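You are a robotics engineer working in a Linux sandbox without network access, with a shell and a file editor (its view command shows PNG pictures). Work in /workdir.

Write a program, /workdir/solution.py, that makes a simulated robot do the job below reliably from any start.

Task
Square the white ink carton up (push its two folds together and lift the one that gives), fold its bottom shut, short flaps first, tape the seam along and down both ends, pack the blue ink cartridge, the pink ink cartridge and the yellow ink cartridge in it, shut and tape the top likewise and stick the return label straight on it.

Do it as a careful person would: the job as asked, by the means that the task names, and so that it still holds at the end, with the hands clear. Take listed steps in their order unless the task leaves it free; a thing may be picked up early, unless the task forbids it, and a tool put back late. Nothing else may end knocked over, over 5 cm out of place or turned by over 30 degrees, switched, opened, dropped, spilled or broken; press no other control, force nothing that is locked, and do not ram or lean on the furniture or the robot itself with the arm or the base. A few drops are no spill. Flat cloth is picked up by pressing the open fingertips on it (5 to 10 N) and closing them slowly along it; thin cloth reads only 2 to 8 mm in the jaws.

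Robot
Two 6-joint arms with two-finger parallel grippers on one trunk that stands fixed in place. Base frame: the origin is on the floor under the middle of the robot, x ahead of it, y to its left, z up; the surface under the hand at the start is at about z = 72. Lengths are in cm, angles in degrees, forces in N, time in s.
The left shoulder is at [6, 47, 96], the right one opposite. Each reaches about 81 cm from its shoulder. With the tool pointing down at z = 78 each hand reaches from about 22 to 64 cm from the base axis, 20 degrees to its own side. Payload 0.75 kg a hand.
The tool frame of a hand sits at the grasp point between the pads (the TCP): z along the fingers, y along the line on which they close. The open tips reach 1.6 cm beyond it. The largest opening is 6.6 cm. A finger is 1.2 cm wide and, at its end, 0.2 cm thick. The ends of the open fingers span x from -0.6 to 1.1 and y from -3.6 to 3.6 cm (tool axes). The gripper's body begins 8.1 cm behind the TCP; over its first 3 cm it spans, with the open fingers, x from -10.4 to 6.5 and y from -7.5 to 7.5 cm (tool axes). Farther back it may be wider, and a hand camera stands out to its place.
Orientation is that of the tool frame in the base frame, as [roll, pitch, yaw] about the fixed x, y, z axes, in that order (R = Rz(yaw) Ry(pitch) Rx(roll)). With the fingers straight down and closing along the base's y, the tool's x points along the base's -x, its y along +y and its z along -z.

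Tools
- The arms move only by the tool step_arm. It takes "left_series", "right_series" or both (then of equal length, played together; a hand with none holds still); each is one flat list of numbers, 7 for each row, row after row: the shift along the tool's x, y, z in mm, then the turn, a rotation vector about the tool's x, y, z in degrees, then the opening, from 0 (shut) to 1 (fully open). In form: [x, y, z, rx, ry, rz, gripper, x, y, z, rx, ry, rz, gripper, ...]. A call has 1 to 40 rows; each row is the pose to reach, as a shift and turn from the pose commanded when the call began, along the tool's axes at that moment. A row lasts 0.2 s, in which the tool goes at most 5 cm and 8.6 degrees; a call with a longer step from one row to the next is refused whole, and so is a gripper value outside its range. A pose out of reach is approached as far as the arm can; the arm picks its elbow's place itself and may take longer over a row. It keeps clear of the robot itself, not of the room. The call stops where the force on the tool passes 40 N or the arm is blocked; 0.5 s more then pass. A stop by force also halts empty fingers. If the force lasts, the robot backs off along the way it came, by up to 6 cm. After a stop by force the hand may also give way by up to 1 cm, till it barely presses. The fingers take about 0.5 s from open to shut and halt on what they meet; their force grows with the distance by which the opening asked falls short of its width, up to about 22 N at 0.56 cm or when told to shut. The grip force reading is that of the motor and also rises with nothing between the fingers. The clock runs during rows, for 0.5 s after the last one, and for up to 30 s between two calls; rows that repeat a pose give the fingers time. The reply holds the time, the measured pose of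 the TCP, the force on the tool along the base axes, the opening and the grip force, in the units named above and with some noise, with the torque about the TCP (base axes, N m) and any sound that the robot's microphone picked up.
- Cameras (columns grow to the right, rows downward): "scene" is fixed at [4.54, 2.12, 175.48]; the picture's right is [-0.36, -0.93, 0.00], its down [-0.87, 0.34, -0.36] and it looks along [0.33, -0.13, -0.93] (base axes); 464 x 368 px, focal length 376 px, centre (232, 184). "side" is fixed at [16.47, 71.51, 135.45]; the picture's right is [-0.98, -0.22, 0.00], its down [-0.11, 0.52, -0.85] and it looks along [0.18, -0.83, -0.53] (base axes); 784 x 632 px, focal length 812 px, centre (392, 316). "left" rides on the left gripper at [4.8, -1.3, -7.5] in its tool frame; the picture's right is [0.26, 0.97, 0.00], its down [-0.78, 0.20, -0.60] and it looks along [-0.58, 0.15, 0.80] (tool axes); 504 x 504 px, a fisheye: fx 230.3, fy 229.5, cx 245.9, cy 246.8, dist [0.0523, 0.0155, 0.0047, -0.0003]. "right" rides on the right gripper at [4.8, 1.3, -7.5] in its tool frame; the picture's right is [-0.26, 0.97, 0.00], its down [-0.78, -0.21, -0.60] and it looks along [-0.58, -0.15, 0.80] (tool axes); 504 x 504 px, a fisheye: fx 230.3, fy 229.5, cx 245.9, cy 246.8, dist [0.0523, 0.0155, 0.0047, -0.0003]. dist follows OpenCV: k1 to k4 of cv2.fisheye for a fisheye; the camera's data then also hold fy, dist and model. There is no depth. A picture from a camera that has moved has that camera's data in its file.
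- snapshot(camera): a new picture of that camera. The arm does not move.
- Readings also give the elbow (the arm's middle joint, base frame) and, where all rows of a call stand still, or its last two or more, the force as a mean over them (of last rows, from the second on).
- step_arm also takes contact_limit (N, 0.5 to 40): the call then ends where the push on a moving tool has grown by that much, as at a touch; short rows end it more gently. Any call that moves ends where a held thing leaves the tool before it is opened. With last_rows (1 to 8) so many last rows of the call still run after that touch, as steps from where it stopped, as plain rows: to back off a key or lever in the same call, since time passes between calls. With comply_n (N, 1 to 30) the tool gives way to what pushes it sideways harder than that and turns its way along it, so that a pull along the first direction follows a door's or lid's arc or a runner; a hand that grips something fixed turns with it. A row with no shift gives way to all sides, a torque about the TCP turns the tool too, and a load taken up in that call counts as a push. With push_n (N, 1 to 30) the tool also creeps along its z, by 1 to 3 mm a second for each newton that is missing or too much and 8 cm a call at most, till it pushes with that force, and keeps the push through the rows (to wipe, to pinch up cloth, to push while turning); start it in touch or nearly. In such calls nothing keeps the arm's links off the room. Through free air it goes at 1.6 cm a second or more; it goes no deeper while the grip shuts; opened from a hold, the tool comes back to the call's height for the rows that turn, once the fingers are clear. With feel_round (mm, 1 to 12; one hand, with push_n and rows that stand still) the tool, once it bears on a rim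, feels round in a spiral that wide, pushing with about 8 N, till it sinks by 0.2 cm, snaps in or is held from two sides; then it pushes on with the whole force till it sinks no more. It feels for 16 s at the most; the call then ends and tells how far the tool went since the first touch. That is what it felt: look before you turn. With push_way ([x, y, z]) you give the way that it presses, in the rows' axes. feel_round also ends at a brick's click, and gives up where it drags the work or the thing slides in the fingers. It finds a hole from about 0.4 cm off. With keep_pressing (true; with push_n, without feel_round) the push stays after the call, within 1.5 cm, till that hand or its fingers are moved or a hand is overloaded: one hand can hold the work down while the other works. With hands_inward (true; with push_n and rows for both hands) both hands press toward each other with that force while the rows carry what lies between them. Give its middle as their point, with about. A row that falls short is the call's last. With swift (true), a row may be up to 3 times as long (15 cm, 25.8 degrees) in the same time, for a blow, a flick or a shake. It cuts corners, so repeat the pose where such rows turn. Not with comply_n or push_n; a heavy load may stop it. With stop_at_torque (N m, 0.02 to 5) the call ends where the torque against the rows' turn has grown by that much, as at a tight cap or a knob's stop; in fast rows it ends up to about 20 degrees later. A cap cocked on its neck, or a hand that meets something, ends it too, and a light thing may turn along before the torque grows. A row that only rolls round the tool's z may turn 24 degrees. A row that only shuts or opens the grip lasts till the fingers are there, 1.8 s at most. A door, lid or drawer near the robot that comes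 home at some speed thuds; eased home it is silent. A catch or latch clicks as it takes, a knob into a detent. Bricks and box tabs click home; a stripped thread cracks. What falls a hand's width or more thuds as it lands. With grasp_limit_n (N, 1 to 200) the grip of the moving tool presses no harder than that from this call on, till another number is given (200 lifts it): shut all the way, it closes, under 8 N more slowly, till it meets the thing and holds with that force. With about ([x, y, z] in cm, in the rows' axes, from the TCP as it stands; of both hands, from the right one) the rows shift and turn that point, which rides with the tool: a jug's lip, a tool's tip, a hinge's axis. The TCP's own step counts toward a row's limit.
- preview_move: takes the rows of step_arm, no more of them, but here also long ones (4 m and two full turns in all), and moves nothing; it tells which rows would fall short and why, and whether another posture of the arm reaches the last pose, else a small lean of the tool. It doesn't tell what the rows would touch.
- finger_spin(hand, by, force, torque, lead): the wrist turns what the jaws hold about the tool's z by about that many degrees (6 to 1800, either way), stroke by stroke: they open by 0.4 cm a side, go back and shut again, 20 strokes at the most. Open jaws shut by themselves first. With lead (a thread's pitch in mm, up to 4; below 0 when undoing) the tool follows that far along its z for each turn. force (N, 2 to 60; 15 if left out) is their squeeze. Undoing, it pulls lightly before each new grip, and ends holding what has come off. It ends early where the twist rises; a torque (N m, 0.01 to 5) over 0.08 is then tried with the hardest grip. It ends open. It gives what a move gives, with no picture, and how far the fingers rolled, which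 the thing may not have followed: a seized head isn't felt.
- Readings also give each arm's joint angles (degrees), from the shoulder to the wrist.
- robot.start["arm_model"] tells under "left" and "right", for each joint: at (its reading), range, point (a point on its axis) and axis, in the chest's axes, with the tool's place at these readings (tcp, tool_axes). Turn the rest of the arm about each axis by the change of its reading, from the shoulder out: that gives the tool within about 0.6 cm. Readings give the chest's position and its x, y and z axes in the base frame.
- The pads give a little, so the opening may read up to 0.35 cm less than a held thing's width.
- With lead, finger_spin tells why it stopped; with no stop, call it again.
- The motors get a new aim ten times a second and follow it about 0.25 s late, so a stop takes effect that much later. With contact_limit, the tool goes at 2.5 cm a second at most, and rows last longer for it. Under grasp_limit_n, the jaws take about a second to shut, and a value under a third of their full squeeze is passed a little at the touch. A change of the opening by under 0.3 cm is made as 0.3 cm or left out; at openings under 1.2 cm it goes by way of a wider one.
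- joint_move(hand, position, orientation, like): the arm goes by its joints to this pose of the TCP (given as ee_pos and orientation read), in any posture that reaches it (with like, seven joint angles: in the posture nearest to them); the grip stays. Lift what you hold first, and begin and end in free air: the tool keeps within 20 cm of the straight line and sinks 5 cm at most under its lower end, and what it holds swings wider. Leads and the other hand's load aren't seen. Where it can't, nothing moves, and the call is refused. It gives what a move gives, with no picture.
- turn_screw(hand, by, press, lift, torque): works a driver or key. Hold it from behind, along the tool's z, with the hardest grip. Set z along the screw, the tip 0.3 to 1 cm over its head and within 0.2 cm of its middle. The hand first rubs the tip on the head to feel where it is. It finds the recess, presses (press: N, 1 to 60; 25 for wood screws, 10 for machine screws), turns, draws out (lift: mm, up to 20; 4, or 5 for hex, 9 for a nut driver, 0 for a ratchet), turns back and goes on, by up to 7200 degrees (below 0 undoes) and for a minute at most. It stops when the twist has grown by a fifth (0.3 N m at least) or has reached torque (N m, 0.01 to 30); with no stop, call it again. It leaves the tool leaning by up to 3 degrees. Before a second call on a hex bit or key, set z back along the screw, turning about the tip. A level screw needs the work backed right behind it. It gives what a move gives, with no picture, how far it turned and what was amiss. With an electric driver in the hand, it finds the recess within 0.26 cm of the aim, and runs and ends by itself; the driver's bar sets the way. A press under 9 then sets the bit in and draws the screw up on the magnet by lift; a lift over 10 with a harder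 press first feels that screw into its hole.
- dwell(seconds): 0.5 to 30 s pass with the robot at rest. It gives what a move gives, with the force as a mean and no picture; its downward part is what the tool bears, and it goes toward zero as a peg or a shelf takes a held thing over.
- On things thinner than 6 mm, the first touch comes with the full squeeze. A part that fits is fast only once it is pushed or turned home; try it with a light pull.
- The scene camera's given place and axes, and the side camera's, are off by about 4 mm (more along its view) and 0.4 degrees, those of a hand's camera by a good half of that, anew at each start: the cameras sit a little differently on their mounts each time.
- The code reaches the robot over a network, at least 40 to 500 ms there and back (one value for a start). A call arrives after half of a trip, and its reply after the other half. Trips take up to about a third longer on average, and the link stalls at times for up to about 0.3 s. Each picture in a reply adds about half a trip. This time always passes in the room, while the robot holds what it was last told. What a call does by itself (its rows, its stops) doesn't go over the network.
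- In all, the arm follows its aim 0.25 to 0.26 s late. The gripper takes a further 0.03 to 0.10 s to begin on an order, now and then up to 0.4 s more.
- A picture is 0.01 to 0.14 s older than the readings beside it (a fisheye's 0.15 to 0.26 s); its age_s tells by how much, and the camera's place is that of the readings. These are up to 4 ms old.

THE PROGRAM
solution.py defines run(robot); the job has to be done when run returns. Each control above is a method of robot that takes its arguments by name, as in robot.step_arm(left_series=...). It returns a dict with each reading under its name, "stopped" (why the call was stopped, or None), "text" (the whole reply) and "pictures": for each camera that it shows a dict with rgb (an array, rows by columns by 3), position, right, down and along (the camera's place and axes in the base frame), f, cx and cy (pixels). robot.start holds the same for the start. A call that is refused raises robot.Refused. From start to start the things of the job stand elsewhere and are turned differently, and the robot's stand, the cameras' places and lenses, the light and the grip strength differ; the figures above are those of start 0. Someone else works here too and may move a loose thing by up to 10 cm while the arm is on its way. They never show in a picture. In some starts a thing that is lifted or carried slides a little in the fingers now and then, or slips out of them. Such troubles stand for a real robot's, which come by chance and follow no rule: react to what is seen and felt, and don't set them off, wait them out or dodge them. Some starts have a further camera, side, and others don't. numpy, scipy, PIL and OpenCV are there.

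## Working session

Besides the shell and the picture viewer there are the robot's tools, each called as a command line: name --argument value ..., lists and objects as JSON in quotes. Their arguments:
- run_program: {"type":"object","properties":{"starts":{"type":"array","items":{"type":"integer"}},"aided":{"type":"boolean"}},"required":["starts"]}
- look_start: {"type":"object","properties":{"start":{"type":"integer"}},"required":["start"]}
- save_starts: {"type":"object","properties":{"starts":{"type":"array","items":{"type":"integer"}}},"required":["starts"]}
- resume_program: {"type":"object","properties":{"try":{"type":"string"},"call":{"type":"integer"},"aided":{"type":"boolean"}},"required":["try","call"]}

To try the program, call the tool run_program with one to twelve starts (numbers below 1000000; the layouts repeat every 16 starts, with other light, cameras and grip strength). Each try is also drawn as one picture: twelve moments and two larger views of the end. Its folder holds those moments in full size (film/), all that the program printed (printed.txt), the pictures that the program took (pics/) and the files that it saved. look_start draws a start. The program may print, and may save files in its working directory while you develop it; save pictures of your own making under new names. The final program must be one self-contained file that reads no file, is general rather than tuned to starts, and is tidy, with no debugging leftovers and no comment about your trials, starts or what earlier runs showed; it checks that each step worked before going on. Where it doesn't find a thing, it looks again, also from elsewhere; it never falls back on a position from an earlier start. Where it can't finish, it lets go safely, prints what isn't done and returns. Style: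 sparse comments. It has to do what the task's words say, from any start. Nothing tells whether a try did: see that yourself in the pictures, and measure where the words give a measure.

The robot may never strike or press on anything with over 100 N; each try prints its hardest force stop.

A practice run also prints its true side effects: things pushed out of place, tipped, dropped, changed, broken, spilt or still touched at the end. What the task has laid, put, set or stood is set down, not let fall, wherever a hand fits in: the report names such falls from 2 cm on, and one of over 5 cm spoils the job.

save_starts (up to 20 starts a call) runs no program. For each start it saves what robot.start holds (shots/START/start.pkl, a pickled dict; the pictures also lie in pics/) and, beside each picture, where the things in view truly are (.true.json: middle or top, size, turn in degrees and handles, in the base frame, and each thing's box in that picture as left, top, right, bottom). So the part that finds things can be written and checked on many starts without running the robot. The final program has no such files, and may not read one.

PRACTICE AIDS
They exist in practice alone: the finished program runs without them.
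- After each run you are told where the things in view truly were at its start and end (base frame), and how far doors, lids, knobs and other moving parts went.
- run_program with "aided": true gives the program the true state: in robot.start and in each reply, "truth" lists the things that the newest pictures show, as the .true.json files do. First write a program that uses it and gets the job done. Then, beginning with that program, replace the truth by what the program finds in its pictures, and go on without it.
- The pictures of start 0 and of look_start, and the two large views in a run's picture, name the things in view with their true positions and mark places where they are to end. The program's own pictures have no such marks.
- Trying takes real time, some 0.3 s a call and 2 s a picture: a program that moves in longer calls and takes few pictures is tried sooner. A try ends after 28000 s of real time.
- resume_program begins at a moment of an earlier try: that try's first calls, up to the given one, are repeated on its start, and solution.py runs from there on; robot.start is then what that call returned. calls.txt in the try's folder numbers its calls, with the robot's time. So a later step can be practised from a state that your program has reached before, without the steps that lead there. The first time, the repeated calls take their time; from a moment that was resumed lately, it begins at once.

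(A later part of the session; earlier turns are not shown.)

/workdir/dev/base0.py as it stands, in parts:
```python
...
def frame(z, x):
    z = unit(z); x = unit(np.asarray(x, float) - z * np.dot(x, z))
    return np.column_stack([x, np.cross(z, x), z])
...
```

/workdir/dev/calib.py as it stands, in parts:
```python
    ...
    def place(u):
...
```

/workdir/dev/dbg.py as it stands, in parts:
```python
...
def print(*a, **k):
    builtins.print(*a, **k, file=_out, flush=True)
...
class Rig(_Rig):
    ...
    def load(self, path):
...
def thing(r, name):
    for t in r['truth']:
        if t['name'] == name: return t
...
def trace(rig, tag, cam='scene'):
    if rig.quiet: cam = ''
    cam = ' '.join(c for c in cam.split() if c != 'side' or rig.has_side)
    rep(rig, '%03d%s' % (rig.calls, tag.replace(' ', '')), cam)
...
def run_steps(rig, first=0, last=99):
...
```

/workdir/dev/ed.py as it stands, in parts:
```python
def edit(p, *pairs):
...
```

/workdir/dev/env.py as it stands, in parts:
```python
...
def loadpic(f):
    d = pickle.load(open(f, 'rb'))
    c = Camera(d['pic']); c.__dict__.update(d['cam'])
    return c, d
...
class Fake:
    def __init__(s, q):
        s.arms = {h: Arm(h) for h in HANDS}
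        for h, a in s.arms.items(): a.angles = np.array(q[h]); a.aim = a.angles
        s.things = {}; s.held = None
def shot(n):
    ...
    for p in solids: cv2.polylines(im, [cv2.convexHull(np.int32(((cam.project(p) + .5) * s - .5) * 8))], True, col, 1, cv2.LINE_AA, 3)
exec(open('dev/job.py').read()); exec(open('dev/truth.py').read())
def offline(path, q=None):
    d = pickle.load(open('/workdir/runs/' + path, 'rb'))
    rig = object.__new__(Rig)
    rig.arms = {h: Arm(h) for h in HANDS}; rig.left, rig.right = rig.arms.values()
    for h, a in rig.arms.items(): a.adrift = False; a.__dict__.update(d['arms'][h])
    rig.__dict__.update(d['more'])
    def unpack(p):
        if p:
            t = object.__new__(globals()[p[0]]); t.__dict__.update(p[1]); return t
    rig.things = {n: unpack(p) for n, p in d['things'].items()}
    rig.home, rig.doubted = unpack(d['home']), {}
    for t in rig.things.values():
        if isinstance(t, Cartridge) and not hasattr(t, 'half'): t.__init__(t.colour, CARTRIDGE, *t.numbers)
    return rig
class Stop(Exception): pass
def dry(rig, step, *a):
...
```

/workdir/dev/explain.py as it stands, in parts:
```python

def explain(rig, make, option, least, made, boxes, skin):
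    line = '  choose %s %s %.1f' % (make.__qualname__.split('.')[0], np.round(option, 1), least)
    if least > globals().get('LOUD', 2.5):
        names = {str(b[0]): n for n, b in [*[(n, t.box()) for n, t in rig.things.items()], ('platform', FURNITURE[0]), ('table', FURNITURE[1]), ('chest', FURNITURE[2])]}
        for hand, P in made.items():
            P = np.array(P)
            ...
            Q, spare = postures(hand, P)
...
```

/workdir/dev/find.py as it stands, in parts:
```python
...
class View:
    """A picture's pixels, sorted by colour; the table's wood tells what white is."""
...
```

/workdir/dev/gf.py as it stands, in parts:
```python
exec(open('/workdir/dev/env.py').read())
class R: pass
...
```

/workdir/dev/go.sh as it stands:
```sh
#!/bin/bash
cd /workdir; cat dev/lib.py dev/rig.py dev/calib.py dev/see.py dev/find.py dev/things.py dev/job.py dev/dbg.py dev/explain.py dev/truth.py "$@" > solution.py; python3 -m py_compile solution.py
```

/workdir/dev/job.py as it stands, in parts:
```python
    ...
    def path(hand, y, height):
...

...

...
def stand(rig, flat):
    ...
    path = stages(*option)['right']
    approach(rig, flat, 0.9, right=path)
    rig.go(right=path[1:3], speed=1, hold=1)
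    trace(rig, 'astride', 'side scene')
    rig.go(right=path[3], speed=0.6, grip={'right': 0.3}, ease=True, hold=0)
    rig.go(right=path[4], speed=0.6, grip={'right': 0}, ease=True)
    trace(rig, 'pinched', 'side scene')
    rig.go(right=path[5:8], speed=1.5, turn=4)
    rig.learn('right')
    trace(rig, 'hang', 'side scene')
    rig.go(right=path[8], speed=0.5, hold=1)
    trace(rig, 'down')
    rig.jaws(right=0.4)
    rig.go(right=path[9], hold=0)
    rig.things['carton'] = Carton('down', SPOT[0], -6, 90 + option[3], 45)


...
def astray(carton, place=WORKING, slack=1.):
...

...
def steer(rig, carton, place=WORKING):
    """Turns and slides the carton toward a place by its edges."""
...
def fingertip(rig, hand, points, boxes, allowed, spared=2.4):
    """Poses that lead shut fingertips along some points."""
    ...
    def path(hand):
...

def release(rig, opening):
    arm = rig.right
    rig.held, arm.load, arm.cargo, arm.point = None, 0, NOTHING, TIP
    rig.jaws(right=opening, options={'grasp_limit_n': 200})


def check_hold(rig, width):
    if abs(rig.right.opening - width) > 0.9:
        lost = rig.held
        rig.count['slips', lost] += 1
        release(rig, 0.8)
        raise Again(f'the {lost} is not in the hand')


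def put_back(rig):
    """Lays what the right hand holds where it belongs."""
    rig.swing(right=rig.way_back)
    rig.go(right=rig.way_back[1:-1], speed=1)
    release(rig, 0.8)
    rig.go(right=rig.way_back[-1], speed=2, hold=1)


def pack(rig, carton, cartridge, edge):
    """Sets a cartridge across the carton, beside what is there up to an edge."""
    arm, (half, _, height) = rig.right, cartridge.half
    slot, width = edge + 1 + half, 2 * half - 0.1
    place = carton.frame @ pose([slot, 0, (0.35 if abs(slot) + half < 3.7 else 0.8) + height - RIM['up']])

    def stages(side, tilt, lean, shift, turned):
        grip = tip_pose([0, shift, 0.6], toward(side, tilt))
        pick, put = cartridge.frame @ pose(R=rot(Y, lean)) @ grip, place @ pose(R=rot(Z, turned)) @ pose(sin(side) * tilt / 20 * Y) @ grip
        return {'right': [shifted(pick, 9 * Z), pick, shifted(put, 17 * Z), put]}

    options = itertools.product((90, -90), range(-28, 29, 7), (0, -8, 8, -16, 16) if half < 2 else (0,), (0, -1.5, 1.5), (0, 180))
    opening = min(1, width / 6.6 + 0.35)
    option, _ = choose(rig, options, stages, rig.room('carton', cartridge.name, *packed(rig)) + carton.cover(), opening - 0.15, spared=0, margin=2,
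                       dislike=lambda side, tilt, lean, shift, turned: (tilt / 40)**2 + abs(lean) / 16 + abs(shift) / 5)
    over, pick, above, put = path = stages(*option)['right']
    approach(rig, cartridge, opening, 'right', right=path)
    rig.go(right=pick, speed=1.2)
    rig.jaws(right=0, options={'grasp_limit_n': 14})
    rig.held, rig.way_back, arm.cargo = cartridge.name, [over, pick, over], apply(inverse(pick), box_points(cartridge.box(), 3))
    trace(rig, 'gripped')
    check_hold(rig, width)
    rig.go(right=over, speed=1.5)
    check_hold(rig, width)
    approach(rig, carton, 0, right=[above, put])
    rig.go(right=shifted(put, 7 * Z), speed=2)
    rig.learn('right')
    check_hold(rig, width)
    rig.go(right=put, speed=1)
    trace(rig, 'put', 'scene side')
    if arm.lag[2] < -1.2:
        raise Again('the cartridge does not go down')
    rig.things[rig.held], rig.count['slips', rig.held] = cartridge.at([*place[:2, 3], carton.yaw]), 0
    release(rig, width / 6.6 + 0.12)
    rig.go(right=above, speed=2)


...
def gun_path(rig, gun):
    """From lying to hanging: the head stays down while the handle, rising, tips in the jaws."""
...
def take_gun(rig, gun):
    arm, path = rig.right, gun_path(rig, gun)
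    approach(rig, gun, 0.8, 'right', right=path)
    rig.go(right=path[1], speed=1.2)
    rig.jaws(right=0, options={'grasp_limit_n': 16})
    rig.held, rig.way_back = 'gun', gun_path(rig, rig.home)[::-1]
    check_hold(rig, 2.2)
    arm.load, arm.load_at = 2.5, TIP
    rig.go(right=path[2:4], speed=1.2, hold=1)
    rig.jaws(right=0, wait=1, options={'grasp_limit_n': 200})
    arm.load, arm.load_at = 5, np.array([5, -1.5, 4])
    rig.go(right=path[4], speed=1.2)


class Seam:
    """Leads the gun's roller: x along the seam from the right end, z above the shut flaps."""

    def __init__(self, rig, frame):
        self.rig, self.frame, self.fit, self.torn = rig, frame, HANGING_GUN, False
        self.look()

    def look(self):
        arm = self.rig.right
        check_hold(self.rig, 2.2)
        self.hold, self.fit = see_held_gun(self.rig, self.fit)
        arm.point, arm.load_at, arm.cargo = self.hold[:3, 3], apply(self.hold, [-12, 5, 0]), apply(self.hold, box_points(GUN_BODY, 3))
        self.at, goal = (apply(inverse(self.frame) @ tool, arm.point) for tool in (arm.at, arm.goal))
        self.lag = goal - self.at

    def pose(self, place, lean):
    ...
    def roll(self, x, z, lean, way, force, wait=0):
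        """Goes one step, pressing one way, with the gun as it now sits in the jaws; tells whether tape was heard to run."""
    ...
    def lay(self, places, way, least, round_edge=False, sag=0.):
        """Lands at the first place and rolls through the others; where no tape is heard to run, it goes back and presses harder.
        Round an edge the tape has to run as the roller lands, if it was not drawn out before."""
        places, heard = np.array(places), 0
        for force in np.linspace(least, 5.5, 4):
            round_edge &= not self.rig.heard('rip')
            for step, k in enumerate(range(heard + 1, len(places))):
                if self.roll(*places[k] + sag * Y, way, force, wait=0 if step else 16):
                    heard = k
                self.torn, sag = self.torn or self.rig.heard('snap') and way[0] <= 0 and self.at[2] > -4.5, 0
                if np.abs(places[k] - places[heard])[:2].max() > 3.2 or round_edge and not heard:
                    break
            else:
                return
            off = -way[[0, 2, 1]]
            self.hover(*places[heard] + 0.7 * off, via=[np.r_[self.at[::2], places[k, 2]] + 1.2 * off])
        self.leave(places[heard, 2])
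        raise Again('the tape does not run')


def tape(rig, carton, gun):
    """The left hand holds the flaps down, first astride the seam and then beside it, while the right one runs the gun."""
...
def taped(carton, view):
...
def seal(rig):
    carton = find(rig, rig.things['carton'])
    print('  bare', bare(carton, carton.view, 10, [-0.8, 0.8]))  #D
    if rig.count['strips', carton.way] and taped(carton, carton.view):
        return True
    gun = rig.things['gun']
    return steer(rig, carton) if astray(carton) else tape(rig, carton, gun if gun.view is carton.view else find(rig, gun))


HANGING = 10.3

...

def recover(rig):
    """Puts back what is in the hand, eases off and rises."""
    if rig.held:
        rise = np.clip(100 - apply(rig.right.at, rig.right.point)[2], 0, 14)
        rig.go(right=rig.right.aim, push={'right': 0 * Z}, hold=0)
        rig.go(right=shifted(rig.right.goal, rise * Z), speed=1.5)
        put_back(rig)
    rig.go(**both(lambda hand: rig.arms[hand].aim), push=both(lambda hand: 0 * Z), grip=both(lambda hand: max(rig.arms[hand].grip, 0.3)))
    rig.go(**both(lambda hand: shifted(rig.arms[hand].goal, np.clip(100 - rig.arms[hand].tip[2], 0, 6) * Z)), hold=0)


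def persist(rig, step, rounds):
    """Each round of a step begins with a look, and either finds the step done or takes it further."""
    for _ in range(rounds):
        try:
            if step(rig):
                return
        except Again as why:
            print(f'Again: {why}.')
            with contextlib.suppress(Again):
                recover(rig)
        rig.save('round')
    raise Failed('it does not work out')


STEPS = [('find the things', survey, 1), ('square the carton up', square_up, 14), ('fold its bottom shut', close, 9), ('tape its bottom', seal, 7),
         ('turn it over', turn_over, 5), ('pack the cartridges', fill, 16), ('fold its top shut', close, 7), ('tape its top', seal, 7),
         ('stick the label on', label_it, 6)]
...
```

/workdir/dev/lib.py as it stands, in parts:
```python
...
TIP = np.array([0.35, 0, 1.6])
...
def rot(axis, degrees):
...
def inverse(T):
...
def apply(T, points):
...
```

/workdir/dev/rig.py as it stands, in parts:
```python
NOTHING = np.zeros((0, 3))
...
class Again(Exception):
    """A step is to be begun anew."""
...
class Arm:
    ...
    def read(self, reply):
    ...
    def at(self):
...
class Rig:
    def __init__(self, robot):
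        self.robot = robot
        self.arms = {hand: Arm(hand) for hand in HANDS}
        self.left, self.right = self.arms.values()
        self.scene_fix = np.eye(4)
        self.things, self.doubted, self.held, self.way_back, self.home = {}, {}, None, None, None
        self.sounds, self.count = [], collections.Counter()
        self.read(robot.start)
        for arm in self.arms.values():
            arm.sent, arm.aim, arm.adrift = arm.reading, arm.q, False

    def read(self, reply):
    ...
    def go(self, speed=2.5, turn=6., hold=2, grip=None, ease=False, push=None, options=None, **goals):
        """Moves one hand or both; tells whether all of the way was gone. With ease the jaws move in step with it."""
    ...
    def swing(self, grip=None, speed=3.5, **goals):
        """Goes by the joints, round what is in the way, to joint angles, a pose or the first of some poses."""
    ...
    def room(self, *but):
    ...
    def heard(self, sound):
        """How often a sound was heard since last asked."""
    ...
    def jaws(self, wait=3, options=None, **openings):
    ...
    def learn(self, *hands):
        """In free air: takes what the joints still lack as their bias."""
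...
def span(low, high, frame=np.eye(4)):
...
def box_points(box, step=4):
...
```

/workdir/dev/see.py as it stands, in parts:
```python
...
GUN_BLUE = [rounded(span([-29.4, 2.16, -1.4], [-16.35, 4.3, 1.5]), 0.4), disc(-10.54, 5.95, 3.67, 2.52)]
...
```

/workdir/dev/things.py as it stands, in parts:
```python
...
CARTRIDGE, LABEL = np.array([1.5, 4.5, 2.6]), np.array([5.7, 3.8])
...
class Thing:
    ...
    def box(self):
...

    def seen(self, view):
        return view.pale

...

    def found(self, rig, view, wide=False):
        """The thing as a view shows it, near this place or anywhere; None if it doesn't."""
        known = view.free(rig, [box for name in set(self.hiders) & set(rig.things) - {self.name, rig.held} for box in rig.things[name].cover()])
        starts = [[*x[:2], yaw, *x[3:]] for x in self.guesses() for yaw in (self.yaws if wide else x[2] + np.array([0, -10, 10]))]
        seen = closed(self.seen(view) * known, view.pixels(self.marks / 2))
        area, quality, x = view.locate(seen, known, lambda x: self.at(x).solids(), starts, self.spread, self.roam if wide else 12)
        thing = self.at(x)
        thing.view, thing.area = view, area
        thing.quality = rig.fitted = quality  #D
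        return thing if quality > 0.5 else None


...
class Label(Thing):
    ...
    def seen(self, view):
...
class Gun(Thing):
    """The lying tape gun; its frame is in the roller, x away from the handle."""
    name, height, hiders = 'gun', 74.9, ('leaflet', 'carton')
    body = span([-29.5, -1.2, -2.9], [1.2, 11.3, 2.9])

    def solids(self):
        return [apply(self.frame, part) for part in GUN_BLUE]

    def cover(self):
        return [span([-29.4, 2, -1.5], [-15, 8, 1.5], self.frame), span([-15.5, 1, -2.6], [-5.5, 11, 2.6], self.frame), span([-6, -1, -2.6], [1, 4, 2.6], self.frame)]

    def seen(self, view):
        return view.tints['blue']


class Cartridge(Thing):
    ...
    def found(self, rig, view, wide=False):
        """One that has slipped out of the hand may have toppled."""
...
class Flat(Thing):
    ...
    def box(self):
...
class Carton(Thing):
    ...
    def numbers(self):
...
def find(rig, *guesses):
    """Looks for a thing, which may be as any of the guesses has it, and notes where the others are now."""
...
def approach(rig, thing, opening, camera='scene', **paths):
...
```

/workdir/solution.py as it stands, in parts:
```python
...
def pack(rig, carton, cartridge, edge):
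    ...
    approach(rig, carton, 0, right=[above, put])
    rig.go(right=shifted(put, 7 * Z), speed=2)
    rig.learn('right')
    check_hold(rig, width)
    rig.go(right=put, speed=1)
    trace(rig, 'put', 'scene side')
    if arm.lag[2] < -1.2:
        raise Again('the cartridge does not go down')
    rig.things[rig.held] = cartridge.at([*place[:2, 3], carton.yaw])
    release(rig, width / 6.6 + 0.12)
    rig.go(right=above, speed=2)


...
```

```bash
cd /workdir; cat dev/dbg.py dev/ed.py; cat dev/e59.py; ls runs | tail -30 | tr '\n' ' '
```

```text
import pickle, builtins, os, time
T0 = time.time()
np.set_printoptions(precision=2, suppress=True, linewidth=200)
_out = open('out.txt', 'w')
def print(*a, **k):
    builtins.print(*a, **k, file=_out, flush=True)
_Rig = Rig
class Rig(_Rig):
    calls = -1
    ignore = ()
    has_side = False
    quiet = False
    last_truth = {}
    def read(self, r):
        self.calls += 1
        with open('replies.txt', 'a') as f: f.write('#%d\n' % self.calls + r['text'] + '\n\n')
        extra = [l[:170] for l in r['text'].split('\n') if l and not re.match(r'(left|right)_|chest|stops so far|time_s|(left|right) joints allow|picture|heard: (rip|snap)', l)]
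        if extra and self.calls: print('  !!', self.calls, extra)
        return super().read(r)
    def plan(self, goals, speed, turn):
        rows = super().plan(goals, speed, turn)
        for h in goals:
            Q = np.array([r[h] for r in rows])
            if overrun(Q).any(): print('  !! limits', h, Q.min(0), Q.max(0))
            P = np.array([apply(chain(h, q)[0], hull(self.arms[h].grip)) for q in Q])
            boxes = {'platform': (pose([-10, 0, 80]), np.array([25, 70, 3.5]))}
            c = clearance(P, boxes['platform'])
            if c.min() < 0.3: print('  !! near platform', h, '%.1f' % c.min())
        return rows
    def snap(self, cam, tag):
        r = self.robot.snapshot(camera=cam)
        p = r['pictures'][cam]
        self.calls += 1
        self.last_truth = r
        pickle.dump(dict(cam=self.placed(cam, p).__dict__, pic=p, at={h: a.at for h, a in self.arms.items()}, q={h: a.q for h, a in self.arms.items()}, truth=r.get('truth')), open(f'{tag}_{cam}.pkl', 'wb'))
        cv2.imwrite(f'{tag}_{cam}.png', p['rgb'][..., ::-1])
        return r
    def picture(self, cam):
        return self.placed(cam, self.snap(cam, 'p%03d' % (self.calls + 1))['pictures'][cam])
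    def save(self, tag):
        more = {k: v for k, v in self.__dict__.items() if k not in ('robot', 'arms', 'left', 'right', 'reply', 'last_truth', 'things', 'home', 'doubted')}
        pack = lambda t: t and (type(t).__name__, {k: v for k, v in t.__dict__.items() if k != 'view'})
        pickle.dump(dict(arms={h: dict(a.__dict__) for h, a in self.arms.items()}, more=more, things={n: pack(t) for n, t in self.things.items()},
                         home=pack(self.home), doubted=None), open(f'ck_{self.calls}.pkl', 'wb'))
        print('ck', tag, self.calls, 't', round(self.reply['time_s']), 'real', round(time.time() - T0))
    def load(self, path):
        d = pickle.load(open('/workdir/runs/' + path, 'rb'))
        for h, a in self.arms.items():
            for k in set(d['arms'][h]) - {'reading', 'angles', 'opening', 'force'}: setattr(a, k, d['arms'][h][k])
        self.__dict__.update(d['more'])
        def unpack(p):
            if p:
                t = object.__new__(globals()[p[0]]); t.__dict__.update(p[1]); return t
        self.things = {n: unpack(p) for n, p in d['things'].items()}
        self.home, self.doubted = unpack(d['home']), {}
        for t in self.things.values():
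            if isinstance(t, Cartridge) and not hasattr(t, 'half'): t.__init__(t.colour, CARTRIDGE, *t.numbers)
        return self
SHORT = {'left wall': 'LW', 'right wall': 'RW', 'back wall': 'BW', 'left bottom flap': 'lb', 'right bottom flap': 'rb', 'front bottom flap': 'fb', 'back bottom flap': 'bb', 'left top flap': 'lt', 'right top flap': 'rt', 'front top flap': 'ft', 'back top flap': 'bt'}
def state(r):
    s = ''
    for t in sorted(r.get('truth') or [], key=lambda t: t['name']):
        n = t['name'].replace('white ink carton', '').strip()
        if n in SHORT and round(t['now']) and n not in ('back wall', 'right wall'): s += ' %s=%d' % (SHORT[n], round(t['now']))
        elif n == '': s += ' C=%s/%d/%d' % (t['centre'], t['yaw'], t['tilt'])
    return s
def rep(rig, tag, cam=None, hands=HANDS, frame=np.eye(4)):
    r = rig.reply
    for c in (cam or '').split(): r = rig.snap(c, tag)
    f = lambda v, n=1: ','.join('%.*f' % (n, x) for x in v)
    print(tag, *['%s %s lag %s F %s |' % (h[0], f(apply(inverse(frame), rig.arms[h].tip)), f(rig.arms[h].lag @ frame[:3, :3]), f(rig.arms[h].force, 0)) for h in hands], state(r))
def thing(r, name):
    for t in r['truth']:
        if t['name'] == name: return t
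def gun_in_tool(rig, r):
    t = thing(r, 'blue tape gun')
    c, h = apply(inverse(rig.right.at), [t['centre'], t['handles'][0]])
    side = np.sign(c[1] - h[1])
    d = c - h
    u = unit([d[0], 0, d[2]])
    v = side * Y
    R = np.column_stack([u, v, np.cross(u, v)])
    a = math.degrees(math.atan2(d @ v, d @ u) - math.atan2(1.75, 9.35))
    R = R @ rot(Z, a)
    return pose(c - R @ [-13.75, 5.1, 0], R)
def trace(rig, tag, cam='scene'):
    if rig.quiet: cam = ''
    cam = ' '.join(c for c in cam.split() if c != 'side' or rig.has_side)
    rep(rig, '%03d%s' % (rig.calls, tag.replace(' ', '')), cam)
def report(rig, what, thing, guess, how):
    if thing is None: return print('  !!', what, guess.name, 'not seen %.2f' % rig.fitted)
    print(what, 'q%.2f' % thing.quality, compare(rig.last_truth.get('truth'), thing), '| off', ','.join('%.1f' % v for v in thing.numbers[:3] - guess.numbers[:3]), how or '')
def run_steps(rig, first=0, last=99):
    if not first: rig.has_side = 'side' in rig.robot.start['pictures']
    for k, (name, step, rounds) in enumerate(STEPS):
        if first <= k <= last:
            print('####', k, name)
            rig.step = k
            try: persist(rig, step, rounds)
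            except Failed as why: return print('FAILED', why)
            rig.save('after %d' % k)
def seam_report(seam, goal, push):
    rig = seam.rig
    G = inverse(seam.frame) @ rig.right.at @ seam.hold
    f = lambda v, n=1: ','.join('%.*f' % (n, x) for x in v)
    print(' %d %s p%s at %s ang %.0f,%.0f,%.0f' % (rig.calls, f(goal), f(push[::2], 0), f(seam.at), math.degrees(math.atan2(-G[0, 0], -G[2, 0])), math.degrees(math.asin(G[1, 0])), math.degrees(math.asin(G[1, 1]))),
          'lag', f(seam.lag), 'fit', f(rig.fitted[[0, 2, 3]], 0), f(rig.fitted[4:6]), '%.2f' % rig.fitted[6], 'o%.2f F' % rig.right.opening, f(rig.right.force @ seam.frame[:3, :3], 0), *''.join(rig.sounds).replace(',', '').split())
def peek(rig):
    """Pictures of both end walls."""
    carton = rig.things['carton']
    for hand in HANDS:
        F = carton.frame @ FACING[hand]
        def stages(d, az, tilt, roll):
            R = toward(az, tilt, roll)
            return {hand: [F @ tip_pose([11 + d, 0, 9], R)]}
        look = lambda d, az, tilt, roll: 5 * (1 - toward(az, tilt, roll) @ [-0.58, 0, 0.8] @ unit([-d, 0, -18]))
        option, cost = choose(rig, itertools.product((9, 12), range(0, 360, 30), (0, 20, 40), range(0, 360, 30)), stages, rig.room(), 1, dislike=look)
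        rig.swing(**stages(*option), grip={hand: 1})
        rig.snap(hand, '%03dpeek' % rig.calls)
        rig.swing(**PARKED)
def edit(p, *pairs):
    s=open(p).read()
    for a,b in pairs:
        if isinstance(a,tuple):
            i=s.index(a[0]); j=s.index(a[1],i); s=s[:i]+b+s[j:]
        else:
            assert s.count(a)==1,(p,a,s.count(a)); s=s.replace(a,b)
    open(p,'w').write(s)
def run(robot):
    for k, n in ((1, 9), (2, 6), (3, 4), (4, 3), (5, 11), (6, 4), (7, 4), (8, 3)):
        STEPS[k] = (*STEPS[k][:2], n)
    rig = Rig(robot)
    rig.has_side = 'side' in robot.start['pictures']
    yellow = [t['centre'] for t in robot.start.get('truth') or [] if t['name'].startswith('yellow')]
    if yellow and abs(yellow[0][0] - 37.7) + abs(yellow[0][1] + 34) < 0.5:
        plain, n = check_hold, [0]
        def topple(rig, width):
            n[0] += 'cartridge' in rig.held
            if n[0] == 6 and 'cartridge' in rig.held:
                print('  TOPPLE')
                T = rig.right.goal
                rig.go(right=shifted(T, -4 * Z) @ pose(R=rot(X, 0)), speed=1.5)
                rig.go(right=shifted(T, -4 * Z) @ pose(R=rot(X, 42)), speed=1.5)
                rig.jaws(right=1); rig.go(right=T); rig.jaws(right=0)
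            n[0] += n[0] == 3
            plain(rig, width)
        globals()['check_hold'] = topple
    for k, (name, step, rounds) in enumerate(STEPS):
        print('####', k, name)
        def timed(rig):
            if time.time() - T0 > 4000: raise Failed('real time')
            return step(rig)
        try: persist(rig, timed, rounds)
        except Failed as why: return print('FAILED', why)
        if k in (3, 7): peek(rig)
        rig.save('after %d' % k)
082_start3 082_start6 082_start7 082_start9 083_start0 084_start1 085_start0 085_start1 085_start10 085_start12 085_start13 085_start2 085_start3 085_start4 085_start5 085_start6 085_start7 085_start9 086_start0 086_start17 086_start19 086_start20 086_start21 086_start23 086_start24 086_start25 086_start26 086_start27 086_start30 086_start31 
```

```bash
cd /workdir; python3 - <<'E'
import sys; sys.path.insert(0,'dev')
from ed import edit
edit('dev/job.py',("                self.torn, sag = self.torn or self.rig.heard('snap') and way[0] <= 0 and self.at[2] > -4.5, 0\n",
"                self.torn |= self.rig.heard('snap') > 0 and way[0] <= 0 and self.at[2] > -4.5\n"),
("if self.roll(*places[k] + sag * Y, way, force, wait=0 if step else 16):","if self.roll(*places[k] + sag * Y * (heard == 0 and force == least and not step), way, force, wait=0 if step else 16):"),
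("(heard == 0 and force == least and not step)","(force == least and not step)"))
E
time python3 /tmp/t5.py 2>&1 | cut -c1-170 | grep -vE '^  *(choose|cross)' | head -70; grep -n -E "Again|ck |gun" runs/085_start3/out.txt | tail -22 | cut -c1-200
```

```text
== squeeze 2.5s 57 rows [50.  6.  0.  2.]
== stand 0.4s 123 rows [42. -6. 90. 45.  0.  0.  0.  0.]
== overbend 0.2s 131 rows [41. -8. 74. 90.  0.  0.  0.  0.]
== carry 0.2s 79 rows [ 40.  -6. 128.  90.   0.   0.   0.   0.]
== shut_short 1.5s 276 rows [ 40.  -6. 128.  90.  95.   0.  95.   0.]
== shut 0.6s 151 rows [ 42.  -5. 128.  90.  88.  52.  88.  52.]
== steer 0.3s 47 rows [ 40. -10. 139.  90.  88.  52.  88.  52.]
== tape 0.2s 512 rows [ 40. -10. 139.  90.  90.  90.  90.  90.]
== flip 0.5s 119 rows [43. -7. 65. 90.  0.  0.  0.  0.]
== steer 0.3s 67 rows [ 40.  -6. 103.  90.   0.   0.   0.   0.]
== steer 0.3s 57 rows [ 40.  -6. 128.  90.   0.   0.   0.   0.]
== splay 0.9s 61 rows [ 40.  -6. 128.  90.   0. -38.   0. -38.]
== splay 0.3s 61 rows [ 40.  -6. 128.  90. -45. -38. -45. -38.]
== pack 0.2s 121 rows [ 40.  -6. 128.  90. -45. -38. -45. -38.]
== pack 0.5s 133 rows [ 40.  -6. 128.  90. -45. -38. -45. -38.]
== pack 0.2s 117 rows [ 40.  -6. 128.  90. -45. -38. -45. -38.]
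['blue cartridge', 'pink cartridge', 'yellow cartridge']
== shut 1.0s 255 rows [ 40.  -6. 128.  90.  88.  52.  88.  52.]
== steer 0.3s 46 rows [ 40. -10. 139.  90.  88.  52.  88.  52.]
== tape 0.2s 514 rows [ 40. -10. 139.  90.  90.  90.  90.  90.]
== stick 0.1s 255 rows [ 40. -10. 139.  90.  90.  90.  90.  90.]
116:ck beside 228 t 609 real 1202
141:ck round 283 t 723 real 1464
146:ck after 3 292 t 763 real 1514
159:ck round 312 t 813 real 1619
161:ck after 4 316 t 822 real 1635
162:#### 5 pack the cartridges
167:ck round 325 t 853 real 1682
172:ck round 336 t 889 real 1733
178:ck round 346 t 928 real 1793
184:ck round 354 t 964 real 1848
186:  choose pack [ 90   5   0  -1 180] 1.2
190:ck round 369 t 1014 real 1939
192:  choose pack [-90   0   8   1   0] 3.5 | r strain 0.2 10@1 0.5 12@3 0.4 13@1 0.5 14@1 -0.1
197:ck round 384 t 1060 real 2021
199:  choose pack [-90   5   0  -1   0] 3.6 | r strain 0.6 11@3 0.2 12@0 -0.0 13@1 0.6
203:ck round 401 t 1109 real 2104
205:ck after 5 403 t 1114 real 2115
216:ck creased 420 t 1169 real 2226
226:ck round 437 t 1215 real 2324
234:ck round 449 t 1246 real 2371
241:ck round 462 t 1284 real 2442
246:ck round 474 t 1319 real 2494
real	0m12.042s
user	0m12.111s
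sys	0m0.052s
```

View /workdir/runs/085_start3/p286_scene.png

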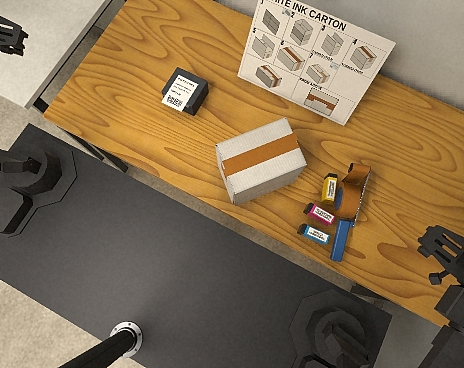

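```bash
cd /workdir; cp dev/job.py dev/job_087.py; cp dev/things.py dev/things_087.py; python3 - <<'E'
import sys; sys.path.insert(0,'dev')
from ed import edit
edit('dev/things.py',
('''    def found(self, rig, view, wide=False):
        """The thing as a view shows it, near this place or anywhere; None if it doesn't."""
''','''    def found(self, rig, view, wide=False):
        """The thing as a view shows it, near this place or anywhere; None if it doesn't. One that has slipped from the hand may have toppled."""
        slipped = self.name in rig.slipped
        fits = filter(None, (way.fitted(rig, view, wide or slipped) for way in (self.ways() if slipped else [self])))
        return max(fits, key=lambda fit: fit.area * (1.08 if fit.height == self.height else 1), default=None)

    def fitted(self, rig, view, wide):
'''),
('''    """The lying tape gun; its frame is in the roller, x away from the handle."""
    name, height, hiders = 'gun', 74.9, ('leaflet', 'carton')
    body = span([-29.5, -1.2, -2.9], [1.2, 11.3, 2.9])
''','''    """The tape gun, on its side or tumbled onto an edge; its frame is in the roller, x away from the handle."""
    name, hiders = 'gun', ('leaflet', 'carton')
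    body = span([-29.5, -1.2, -2.9], [1.2, 11.3, 2.9])
    rests = pose(2.9 * Z), pose(14.7 * Z, rot(Y, -21.3) @ rot(X, -90)), pose(1.2 * Z, rot(Y, -6.5) @ rot(X, 90))

    def __init__(self, x, y, yaw, tumbled=0):
        super().__init__(x, y, yaw)
        self.tumbled, self.frame = tumbled, self.frame @ self.rests[tumbled]
        self.height = self.frame[2, 3]

    def at(self, numbers):
        return Gun(*numbers, self.tumbled)

    def ways(self):
        return [Gun(*self.numbers, tumbled) for tumbled in range(3)]
'''),
('''        return [apply(self.frame, part) for part in GUN_BLUE]
''','''        return [apply(self.frame, part) for part in GUN_BLUE[:1 if self.tumbled == 2 else 2]]
'''),
(('''    def found(self, rig, view, wide=False):
        """One that has slipped out''','''    def seen(self, view):
        own ='''),'''    def ways(self):
        return [self, Cartridge(self.colour, self.half[::-1], *self.numbers)]

'''))
edit('dev/rig.py',
('''        self.things, self.doubted, self.held, self.way_back, self.home = {}, {}, None, None, None
''','''        self.things, self.doubted, self.slipped, self.home = {}, {}, set(), None
        self.held, self.width, self.way_back = None, 0, None
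'''))
edit('dev/job.py',
(('def release(rig','def pack(rig'),'''def release(rig, opening):
    arm = rig.right
    rig.slipped.discard(rig.held)
    rig.held, arm.load, arm.cargo, arm.point = None, 0, NOTHING, TIP
    rig.jaws(right=opening, options={'grasp_limit_n': 200})


def check_hold(rig):
    if abs(rig.right.opening - rig.width) > 0.9:
        lost = rig.held
        release(rig, 0.8)
        rig.slipped.add(lost)
        raise Again(f'the {lost} is not in the hand')


def grasp(rig, thing, width, force, way_back):
    rig.jaws(right=0, options={'grasp_limit_n': force})
    rig.held, rig.width, rig.way_back = thing.name, width, way_back
    check_hold(rig)


def put_back(rig):
    """Lays what the right hand holds where it belongs."""
    rig.swing(right=rig.way_back)
    check_hold(rig)
    rig.go(right=rig.way_back[1:-1], speed=1)
    lost = {rig.held} if abs(rig.right.opening - rig.width) > 0.9 else set()
    release(rig, 0.8)
    rig.slipped |= lost
    rig.go(right=rig.way_back[-1], speed=2, hold=1)


'''),
('''    lost = {rig.held} if abs(rig.right.opening - rig.width) > 0.9 else set()
    release(rig, 0.8)
    rig.slipped |= lost
''','''    check_hold(rig)
    release(rig, 0.8)
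'''),
('''    rig.jaws(right=0, options={'grasp_limit_n': 14})
    rig.held, rig.way_back, arm.cargo = cartridge.name, [over, pick, over], apply(inverse(pick), box_points(cartridge.box(), 3))
    trace(rig, 'gripped')
    check_hold(rig, width)
    rig.go(right=over, speed=1.5)
    check_hold(rig, width)
''','''    grasp(rig, cartridge, width, 14, [over, pick, over])
    arm.cargo = apply(inverse(pick), box_points(cartridge.box(), 3))
    trace(rig, 'gripped')
    rig.go(right=over, speed=1.5)
    check_hold(rig)
'''),
('''    rig.learn('right')
    check_hold(rig, width)
''','''    rig.learn('right')
    check_hold(rig)
'''),
("    rig.things[rig.held], rig.count['slips', rig.held] = cartridge.at([*place[:2, 3], carton.yaw]), 0\n","    rig.things[rig.held] = cartridge.at([*place[:2, 3], carton.yaw])\n"),
('''    rig.jaws(right=0, options={'grasp_limit_n': 16})
    rig.held, rig.way_back = 'gun', gun_path(rig, rig.home)[::-1]
    check_hold(rig, 2.2)
''','''    grasp(rig, gun, 2.2, 16, gun_path(rig, rig.home)[::-1])
    rig.things['gun'] = rig.home
'''),
('''    rig.go(right=path[4], speed=1.2)


class Seam''','''    rig.go(right=path[4], speed=1.2)
    check_hold(rig)


def topple(rig, gun):
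    """Tips a gun that has fallen onto an edge back onto its side."""
    top, way = apply(gun.frame, [-10.5, 6, 0]) + 3.8 * Z, -gun.frame[:3, 2]
    path = fingertip(rig, 'right', [top + far * way + up * Z for far, up in ((-5.5, 10), (-5.5, 0), (4, 0), (2, 10))], rig.room('gun'), lambda z: z[2] < -0.85)
    approach(rig, gun, 0, right=path)
    rig.go(right=path[1:], speed=1)


class Seam'''),
("check_hold(self.rig, 2.2)","check_hold(self.rig)"),
('''    put_back(rig)
    rig.things['gun'] = rig.home
''','''    put_back(rig)
'''),
(('''    if rig.count['strips', carton.way] and taped(carton, carton.view):''','HANGING = 10.3'),'''    done, gun = rig.count['strips', carton.way] and taped(carton, carton.view), rig.things['gun']
    if done and 'gun' not in rig.slipped:
        return True
    gun = gun if gun.view is carton.view else find(rig, gun)
    if gun.tumbled:
        return topple(rig, gun)
    if done:
        take_gun(rig, gun)
        return put_back(rig)
    return steer(rig, carton) if astray(carton) else tape(rig, carton, gun)


'''),
('''            with contextlib.suppress(Again):
                recover(rig)
        rig.save''','''            try:
                recover(rig)
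            except Again:
                with contextlib.suppress(Again):
                    recover(rig)
        rig.save'''),
("seal, 7),\n         ('turn","seal, 9),\n         ('turn"),("('tape its top', seal, 7)","('tape its top', seal, 9)"))
for f in ('dev/dbg.py',):
    edit(f,("        self.__dict__.update(d['more'])\n","        self.__dict__.update(d['more'])\n        if self.held == 'gun': self.width = 2.2\n"),
    ("            if isinstance(t, Cartridge) and not hasattr(t, 'half'): t.__init__(t.colour, CARTRIDGE, *t.numbers)\n","            if isinstance(t, Cartridge) and not hasattr(t, 'half'): t.__init__(t.colour, CARTRIDGE, *t.numbers)\n        for t in (self.things['gun'], self.home):\n            if not hasattr(t, 'tumbled'): t.__init__(*t.numbers)\n"))
edit('dev/env.py',("s.things = {}; s.held = None","s.things = {}; s.held = None; s.slipped = set()"),
("    rig.__dict__.update(d['more'])\n","    rig.slipped = set(); rig.__dict__.update(d['more'])\n"),
("    return rig\nclass Stop","    for t in (rig.things['gun'], rig.home):\n        if not hasattr(t, 'tumbled'): t.__init__(*t.numbers)\n    return rig\nclass Stop"))
E
grep -n "slips" dev/{job,things,rig}.py
cat > /tmp/g1.py <<'E'
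exec(open('/workdir/dev/env.py').read())
def test(ck, pic):
    rig = offline(ck)
    cam, d = loadpic('runs/' + pic)
    for h, a in rig.arms.items(): a.angles = d['q'][h] - a.offset
    rig.slipped = {'gun'}
    v = View(cam); t0 = time.time()
    out = []
    for w in rig.home.ways():
        f = w.fitted(rig, v, True)
        out.append('-' if not f else '%d a%.0f q%.2f %s' % (f.tumbled, f.area, f.quality, f.numbers.round(0)))
    g = thing(d, 'blue tape gun')
    print(pic, out, '%.1fs' % (time.time() - t0), g and (g['centre'], g['tilt']))
test('085_start3/ck_283.pkl', '085_start3/p286_scene.pkl')
for r in sorted(glob.glob('runs/086_start*')):
    r = r[5:]
    cks = re.findall(r'ck after 1 (\d+)', open(f'runs/{r}/out.txt').read())
    if not cks: continue
    pics = sorted(int(os.path.basename(f)[1:4]) for f in glob.glob(f'runs/{r}/p*_scene.pkl'))
    p = min(p for p in pics if p > int(cks[0]))
    test(f'{r}/ck_{cks[0]}.pkl', f'{r}/p{p:03d}_scene.pkl')
E
python3 /tmp/g1.py 2>&1 | cut -c1-220
```

```text
085_start3/p286_scene.pkl ['-', '1 a490 q0.86 [ 51. -37.  16.]', '2 a454 q1.02 [ 54. -38.  12.]'] 2.0s ([39.7, -39.5, 76.9], 90)
086_start0/p126_scene.pkl ['0 a772 q0.87 [ 55. -53.  -2.]', '1 a523 q0.70 [ 53. -48.   3.]', '2 a363 q0.71 [ 56. -49.   1.]'] 2.0s ([41.2, -47.3, 74.9], 0)
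086_start17/p102_scene.pkl ['0 a929 q0.85 [ 77. -50.   4.]', '1 a378 q0.60 [ 74. -46.   5.]', '2 a297 q0.52 [ 85. -38.  21.]'] 1.8s None
086_start19/p101_scene.pkl ['0 a516 q0.80 [ 60. -53.  -2.]', '1 a309 q0.67 [ 57. -49.   1.]', '2 a195 q0.57 [ 60. -49.   0.]'] 2.0s ([46.2, -47.3, 74.9], 0)
086_start20/p102_scene.pkl ['0 a628 q0.86 [ 56. -53.  -1.]', '1 a350 q0.67 [ 53. -48.   3.]', '2 a243 q0.60 [ 57. -49.   1.]'] 1.9s ([41.2, -47.3, 74.9], 0)
086_start21/p102_scene.pkl ['0 a756 q0.88 [ 55. -53.  -2.]', '1 a396 q0.67 [ 53. -48.   2.]', '2 a274 q0.58 [ 56. -49.   1.]'] 1.9s ([41.2, -47.3, 74.9], 0)
086_start23/p102_scene.pkl ['0 a339 q0.88 [ 61. -60. 345.]', '-', '2 a160 q0.52 [ 72. -45.  17.]'] 1.8s ([49.2, -51.0, 74.9], 0)
086_start24/p092_scene.pkl ['0 a832 q0.87 [ 64. -55.  10.]', '1 a557 q0.71 [ 60. -50.  15.]', '2 a401 q0.73 [ 64. -50.  15.]'] 1.9s ([50.2, -51.5, 74.9], 0)
086_start25/p104_scene.pkl ['0 a709 q0.87 [ 76. -51.  -3.]', '1 a518 q0.67 [ 74. -46.   1.]', '2 a384 q0.83 [ 77. -46.   2.]'] 1.9s None
086_start26/p102_scene.pkl ['0 a780 q0.87 [ 73. -55.   2.]', '1 a432 q0.71 [ 70. -51.   5.]', '2 a285 q0.63 [ 73. -51.   6.]'] 1.9s None
086_start27/p102_scene.pkl ['0 a601 q0.83 [ 65. -53.  -2.]', '1 a270 q0.59 [ 62. -49.   1.]', '-'] 2.0s ([51.2, -47.3, 74.9], 0)
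086_start31/p102_scene.pkl ['0 a620 q0.83 [ 70. -53.   1.]', '1 a348 q0.63 [ 67. -48.   6.]', '2 a238 q0.56 [ 71. -49.   2.]'] 1.9s None
```

```bash
cd /workdir; cat > dev/e60.py <<'E'
def run(robot):
    rig = Rig(robot).load('085_start3/ck_283.pkl')
    rig.slipped = {'gun'}
    rig.count['strips', 'down'] = 1
    STEPS[3] = (*STEPS[3][:2], 5)
    run_steps(rig, 3, 3)
E
bash dev/go.sh dev/e60.py; python3 /tmp/t5.py 2>&1 | grep -vE '^  *(choose|cross)' | cut -c1-150 | tail -4
```

```text
== shut 1.0s 255 rows [ 40.  -6. 128.  90.  88.  52.  88.  52.]
== steer 0.3s 46 rows [ 40. -10. 139.  90.  88.  52.  88.  52.]
== tape 0.2s 514 rows [ 40. -10. 139.  90.  90.  90.  90.  90.]
== stick 0.1s 255 rows [ 40. -10. 139.  90.  90.  90.  90.  90.]
```

resume_program --try "085_start3" --call 283 --aided true

```text
start 3: the program ran to its end; ended at 850 s after 26 calls; force stops 0; side effects: none; picture: runs/089_start3/film.png
truly, at the start (base frame, cm): white ink carton middle [47.5, 3.5, 72.2], turned -103.0 degrees; blue ink cartridge middle [29.3, -34.0, 74.6], turned 3.0 degrees; white ink carton inside top [43.1, 4.5, 79.8], turned -103.0 degrees; pink ink cartridge middle [36.0, -34.0, 74.6], turned -2.0 degrees; yellow ink cartridge middle [45.2, -32.6, 74.6], turned -74.0 degrees; return label middle [50.3, 25.5, 79.5], turned -90.0 degrees; white ink carton left bottom flap middle [40.0, 8.8, 72.8], turned to 0.0 degrees (shut 90.0, open 0.0); white ink carton front bottom flap middle [38.8, 5.4, 72.2], turned to 0.0 degrees (shut 90.0, open 0.0); white ink carton left wall middle [48.3, 6.9, 72.8], turned to 2.0 degrees (shut 90.0, open 0.0); white ink carton left top flap middle [56.5, 5.1, 72.8], turned to 0.0 degrees (shut 90.0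, open 0.0); white ink carton front top flap middle [56.2, 1.5, 72.2], turned to 0.0 degrees (shut 90.0, open 0.0); white ink carton back bottom flap middle [35.6, -9.2, 73.1], turned to 0.0 degrees (shut 90.0, open 0.0); label feeder middle [52.9, 25.5, 75.7], turned -90.0 degrees; white ink carton back wall middle [44.2, -11.1, 73.1], turned to 178.0 degrees (shut 90.0, open 0.0); white ink carton right bottom flap middle [35.2, -12.7, 72.4], turned to -0.0 degrees (shut 90.0, open 0.0); blue tape gun middle [46.2, -47.3, 74.9], turned -2.0 degrees
truly, at the end (base frame, cm): white ink carton middle [34.7, -14.7, 84.6], turned -39.0 degrees; blue ink cartridge middle [29.3, -34.0, 74.6], turned 3.0 degrees; white ink carton inside top [39.6, -8.7, 89.1], turned -39.0 degrees; pink ink cartridge middle [35.9, -33.0, 74.6], turned -3.0 degrees; yellow ink cartridge middle [45.2, -32.6, 74.6], turned -74.0 degrees; return label middle [50.3, 25.5, 79.5], turned -90.0 degrees; blue tape gun middle [42.7, -48.1, 76.9], turned -3.0 degrees; white ink carton right wall middle [48.5, -16.0, 84.6], turned to 87.5 degrees (shut 90.0, open 0.0); white ink carton right bottom flap middle [45.6, -13.5, 89.0], turned to 94.4 degrees (shut 90.0, open 0.0); white ink carton right top flap middle [48.5, -16.1, 76.1], turned to -0.0 degrees (shut 90.0, open 0.0); white ink carton front bottom flap middle [37.2, -11.7, 89.7], turned to 90.2 degrees (shut 90.0, open 0.0); white ink carton front top flap middle [34.6, -14.8, 75.8], turned to -1.3 degrees (shut 90.0, open 0.0); white ink carton back bottom flap middle [42.5, -6.2, 89.7], turned to 90.4 degrees (shut 90.0, open 0.0); white ink carton back wall middle [45.0, -3.2, 84.6], turned to 92.5 degrees (shut 90.0, open 0.0); white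 ink carton left bottom flap middle [34.1, -4.4, 89.2], turned to 91.1 degrees (shut 90.0, open 0.0); white ink carton back top flap middle [44.6, -3.6, 75.8], turned to 7.4 degrees (shut 90.0, open 0.0)
truly, parts that move: white ink carton left bottom flap turns from 90 (shut) to 0 (open) degrees: 0 at the start, -0.1 to 159.3 on the way, 91.1 at the end; white ink carton front bottom flap turns from 90 (shut) to 0 (open) degrees: 0 at the start, -2.4 to 90.3 on the way, 90.2 at the end; white ink carton left wall turns from 90 (shut) to 0 (open) degrees: 2 at the start, 2 to 131.7 on the way, 87.5 at the end; white ink carton left top flap turns from 90 (shut) to 0 (open) degrees: 0 at the start, 0 to 0 on the way, 0 at the end; white ink carton front top flap turns from 90 (shut) to 0 (open) degrees: 0 at the start, -2.8 to 1.7 on the way, -1.3 at the end; white ink carton back bottom flap turns from 90 (shut) to 0 (open) degrees: 0 at the start, -1.9 to 90.4 on the way, 90.4 at the end; white ink carton back wall turns from 90 (shut) to 0 (open) degrees: 178 at the start, 48.3 to 178 on the way, 92.5 at the end; white ink carton right bottom flap turns from 90 (shut) to 0 (open) degrees: -0 at the start, -0.3 to 155.8 on the way, 94.4 at the end
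```

```bash
cd /workdir; cut -c1-220 runs/089_start3/out.txt | head -40; ls runs | tail -3
```

```text
#### 3 tape its bottom
find q0.95 carton 39.8,-9.3,140.3,87.7,90,90,90,90 err 0.2,-0.6,-0.7,-2.3,nan,nan,nan,nan | off -0.2,0.9,-0.9 
  bare 0.0
  choose fingertip [15  0  0] 0.1
confirm q0.96 gun 50.6,-36.8,16.2 err -4.1,3.4,-0.8 | off 0.1,0.0,-0.0 scene
ck round 289 t 752 real 1320
find q0.95 carton 39.8,-9.3,140.4,87.6,90,90,90,90 err 0.2,-0.6,-0.6,-2.4,nan,nan,nan,nan | off -0.0,0.0,0.1 
  bare 0.0
  choose fingertip [15  0  0] 0.1
confirm q0.91 gun 52.2,-46.0,-0.1 err -3.0,4.1,-1.1 | off 0.1,-0.1,-360.3 scene
ck round 294 t 777 real 1360
find q0.95 carton 39.7,-9.3,140.4,87.6,90,90,90,90 err 0.2,-0.6,-0.6,-2.4,nan,nan,nan,nan | off -0.0,0.0,-0.0 
  bare 0.0
  choose fingertip [345   0   0] 0.1
confirm q1.02 gun 53.8,-58.3,338.3 err 1.5,2.3,-3.7 | off -0.1,-0.4,359.0 scene
ck round 299 t 801 real 1400
find q0.95 carton 39.8,-9.3,140.4,87.6,90,90,90,90 err 0.2,-0.6,-0.6,-2.4,nan,nan,nan,-0 | off 0.0,0.0,0.0 
  bare 0.0
  choose fingertip [345   0   0] 0.1
confirm q1.01 gun 56.4,-49.8,-5.3 err 0.2,1.7,-6.3 | off 0.0,-0.1,-0.2 scene
ck round 304 t 825 real 1439
find q0.95 carton 39.7,-9.3,140.3,87.6,90,90,90,90 err 0.2,-0.6,-0.7,-2.4,nan,nan,nan,nan | off -0.0,0.0,-0.1 
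  bare 0.0
  choose fingertip [15  0  0] 0.1
confirm q0.93 gun 52.9,-40.4,12.9 err -4.0,3.4,-1.1 | off 0.1,-0.0,-0.2 scene
ck round 309 t 850 real 1477
FAILED it does not work out
086_start30
086_start31
089_start3
```

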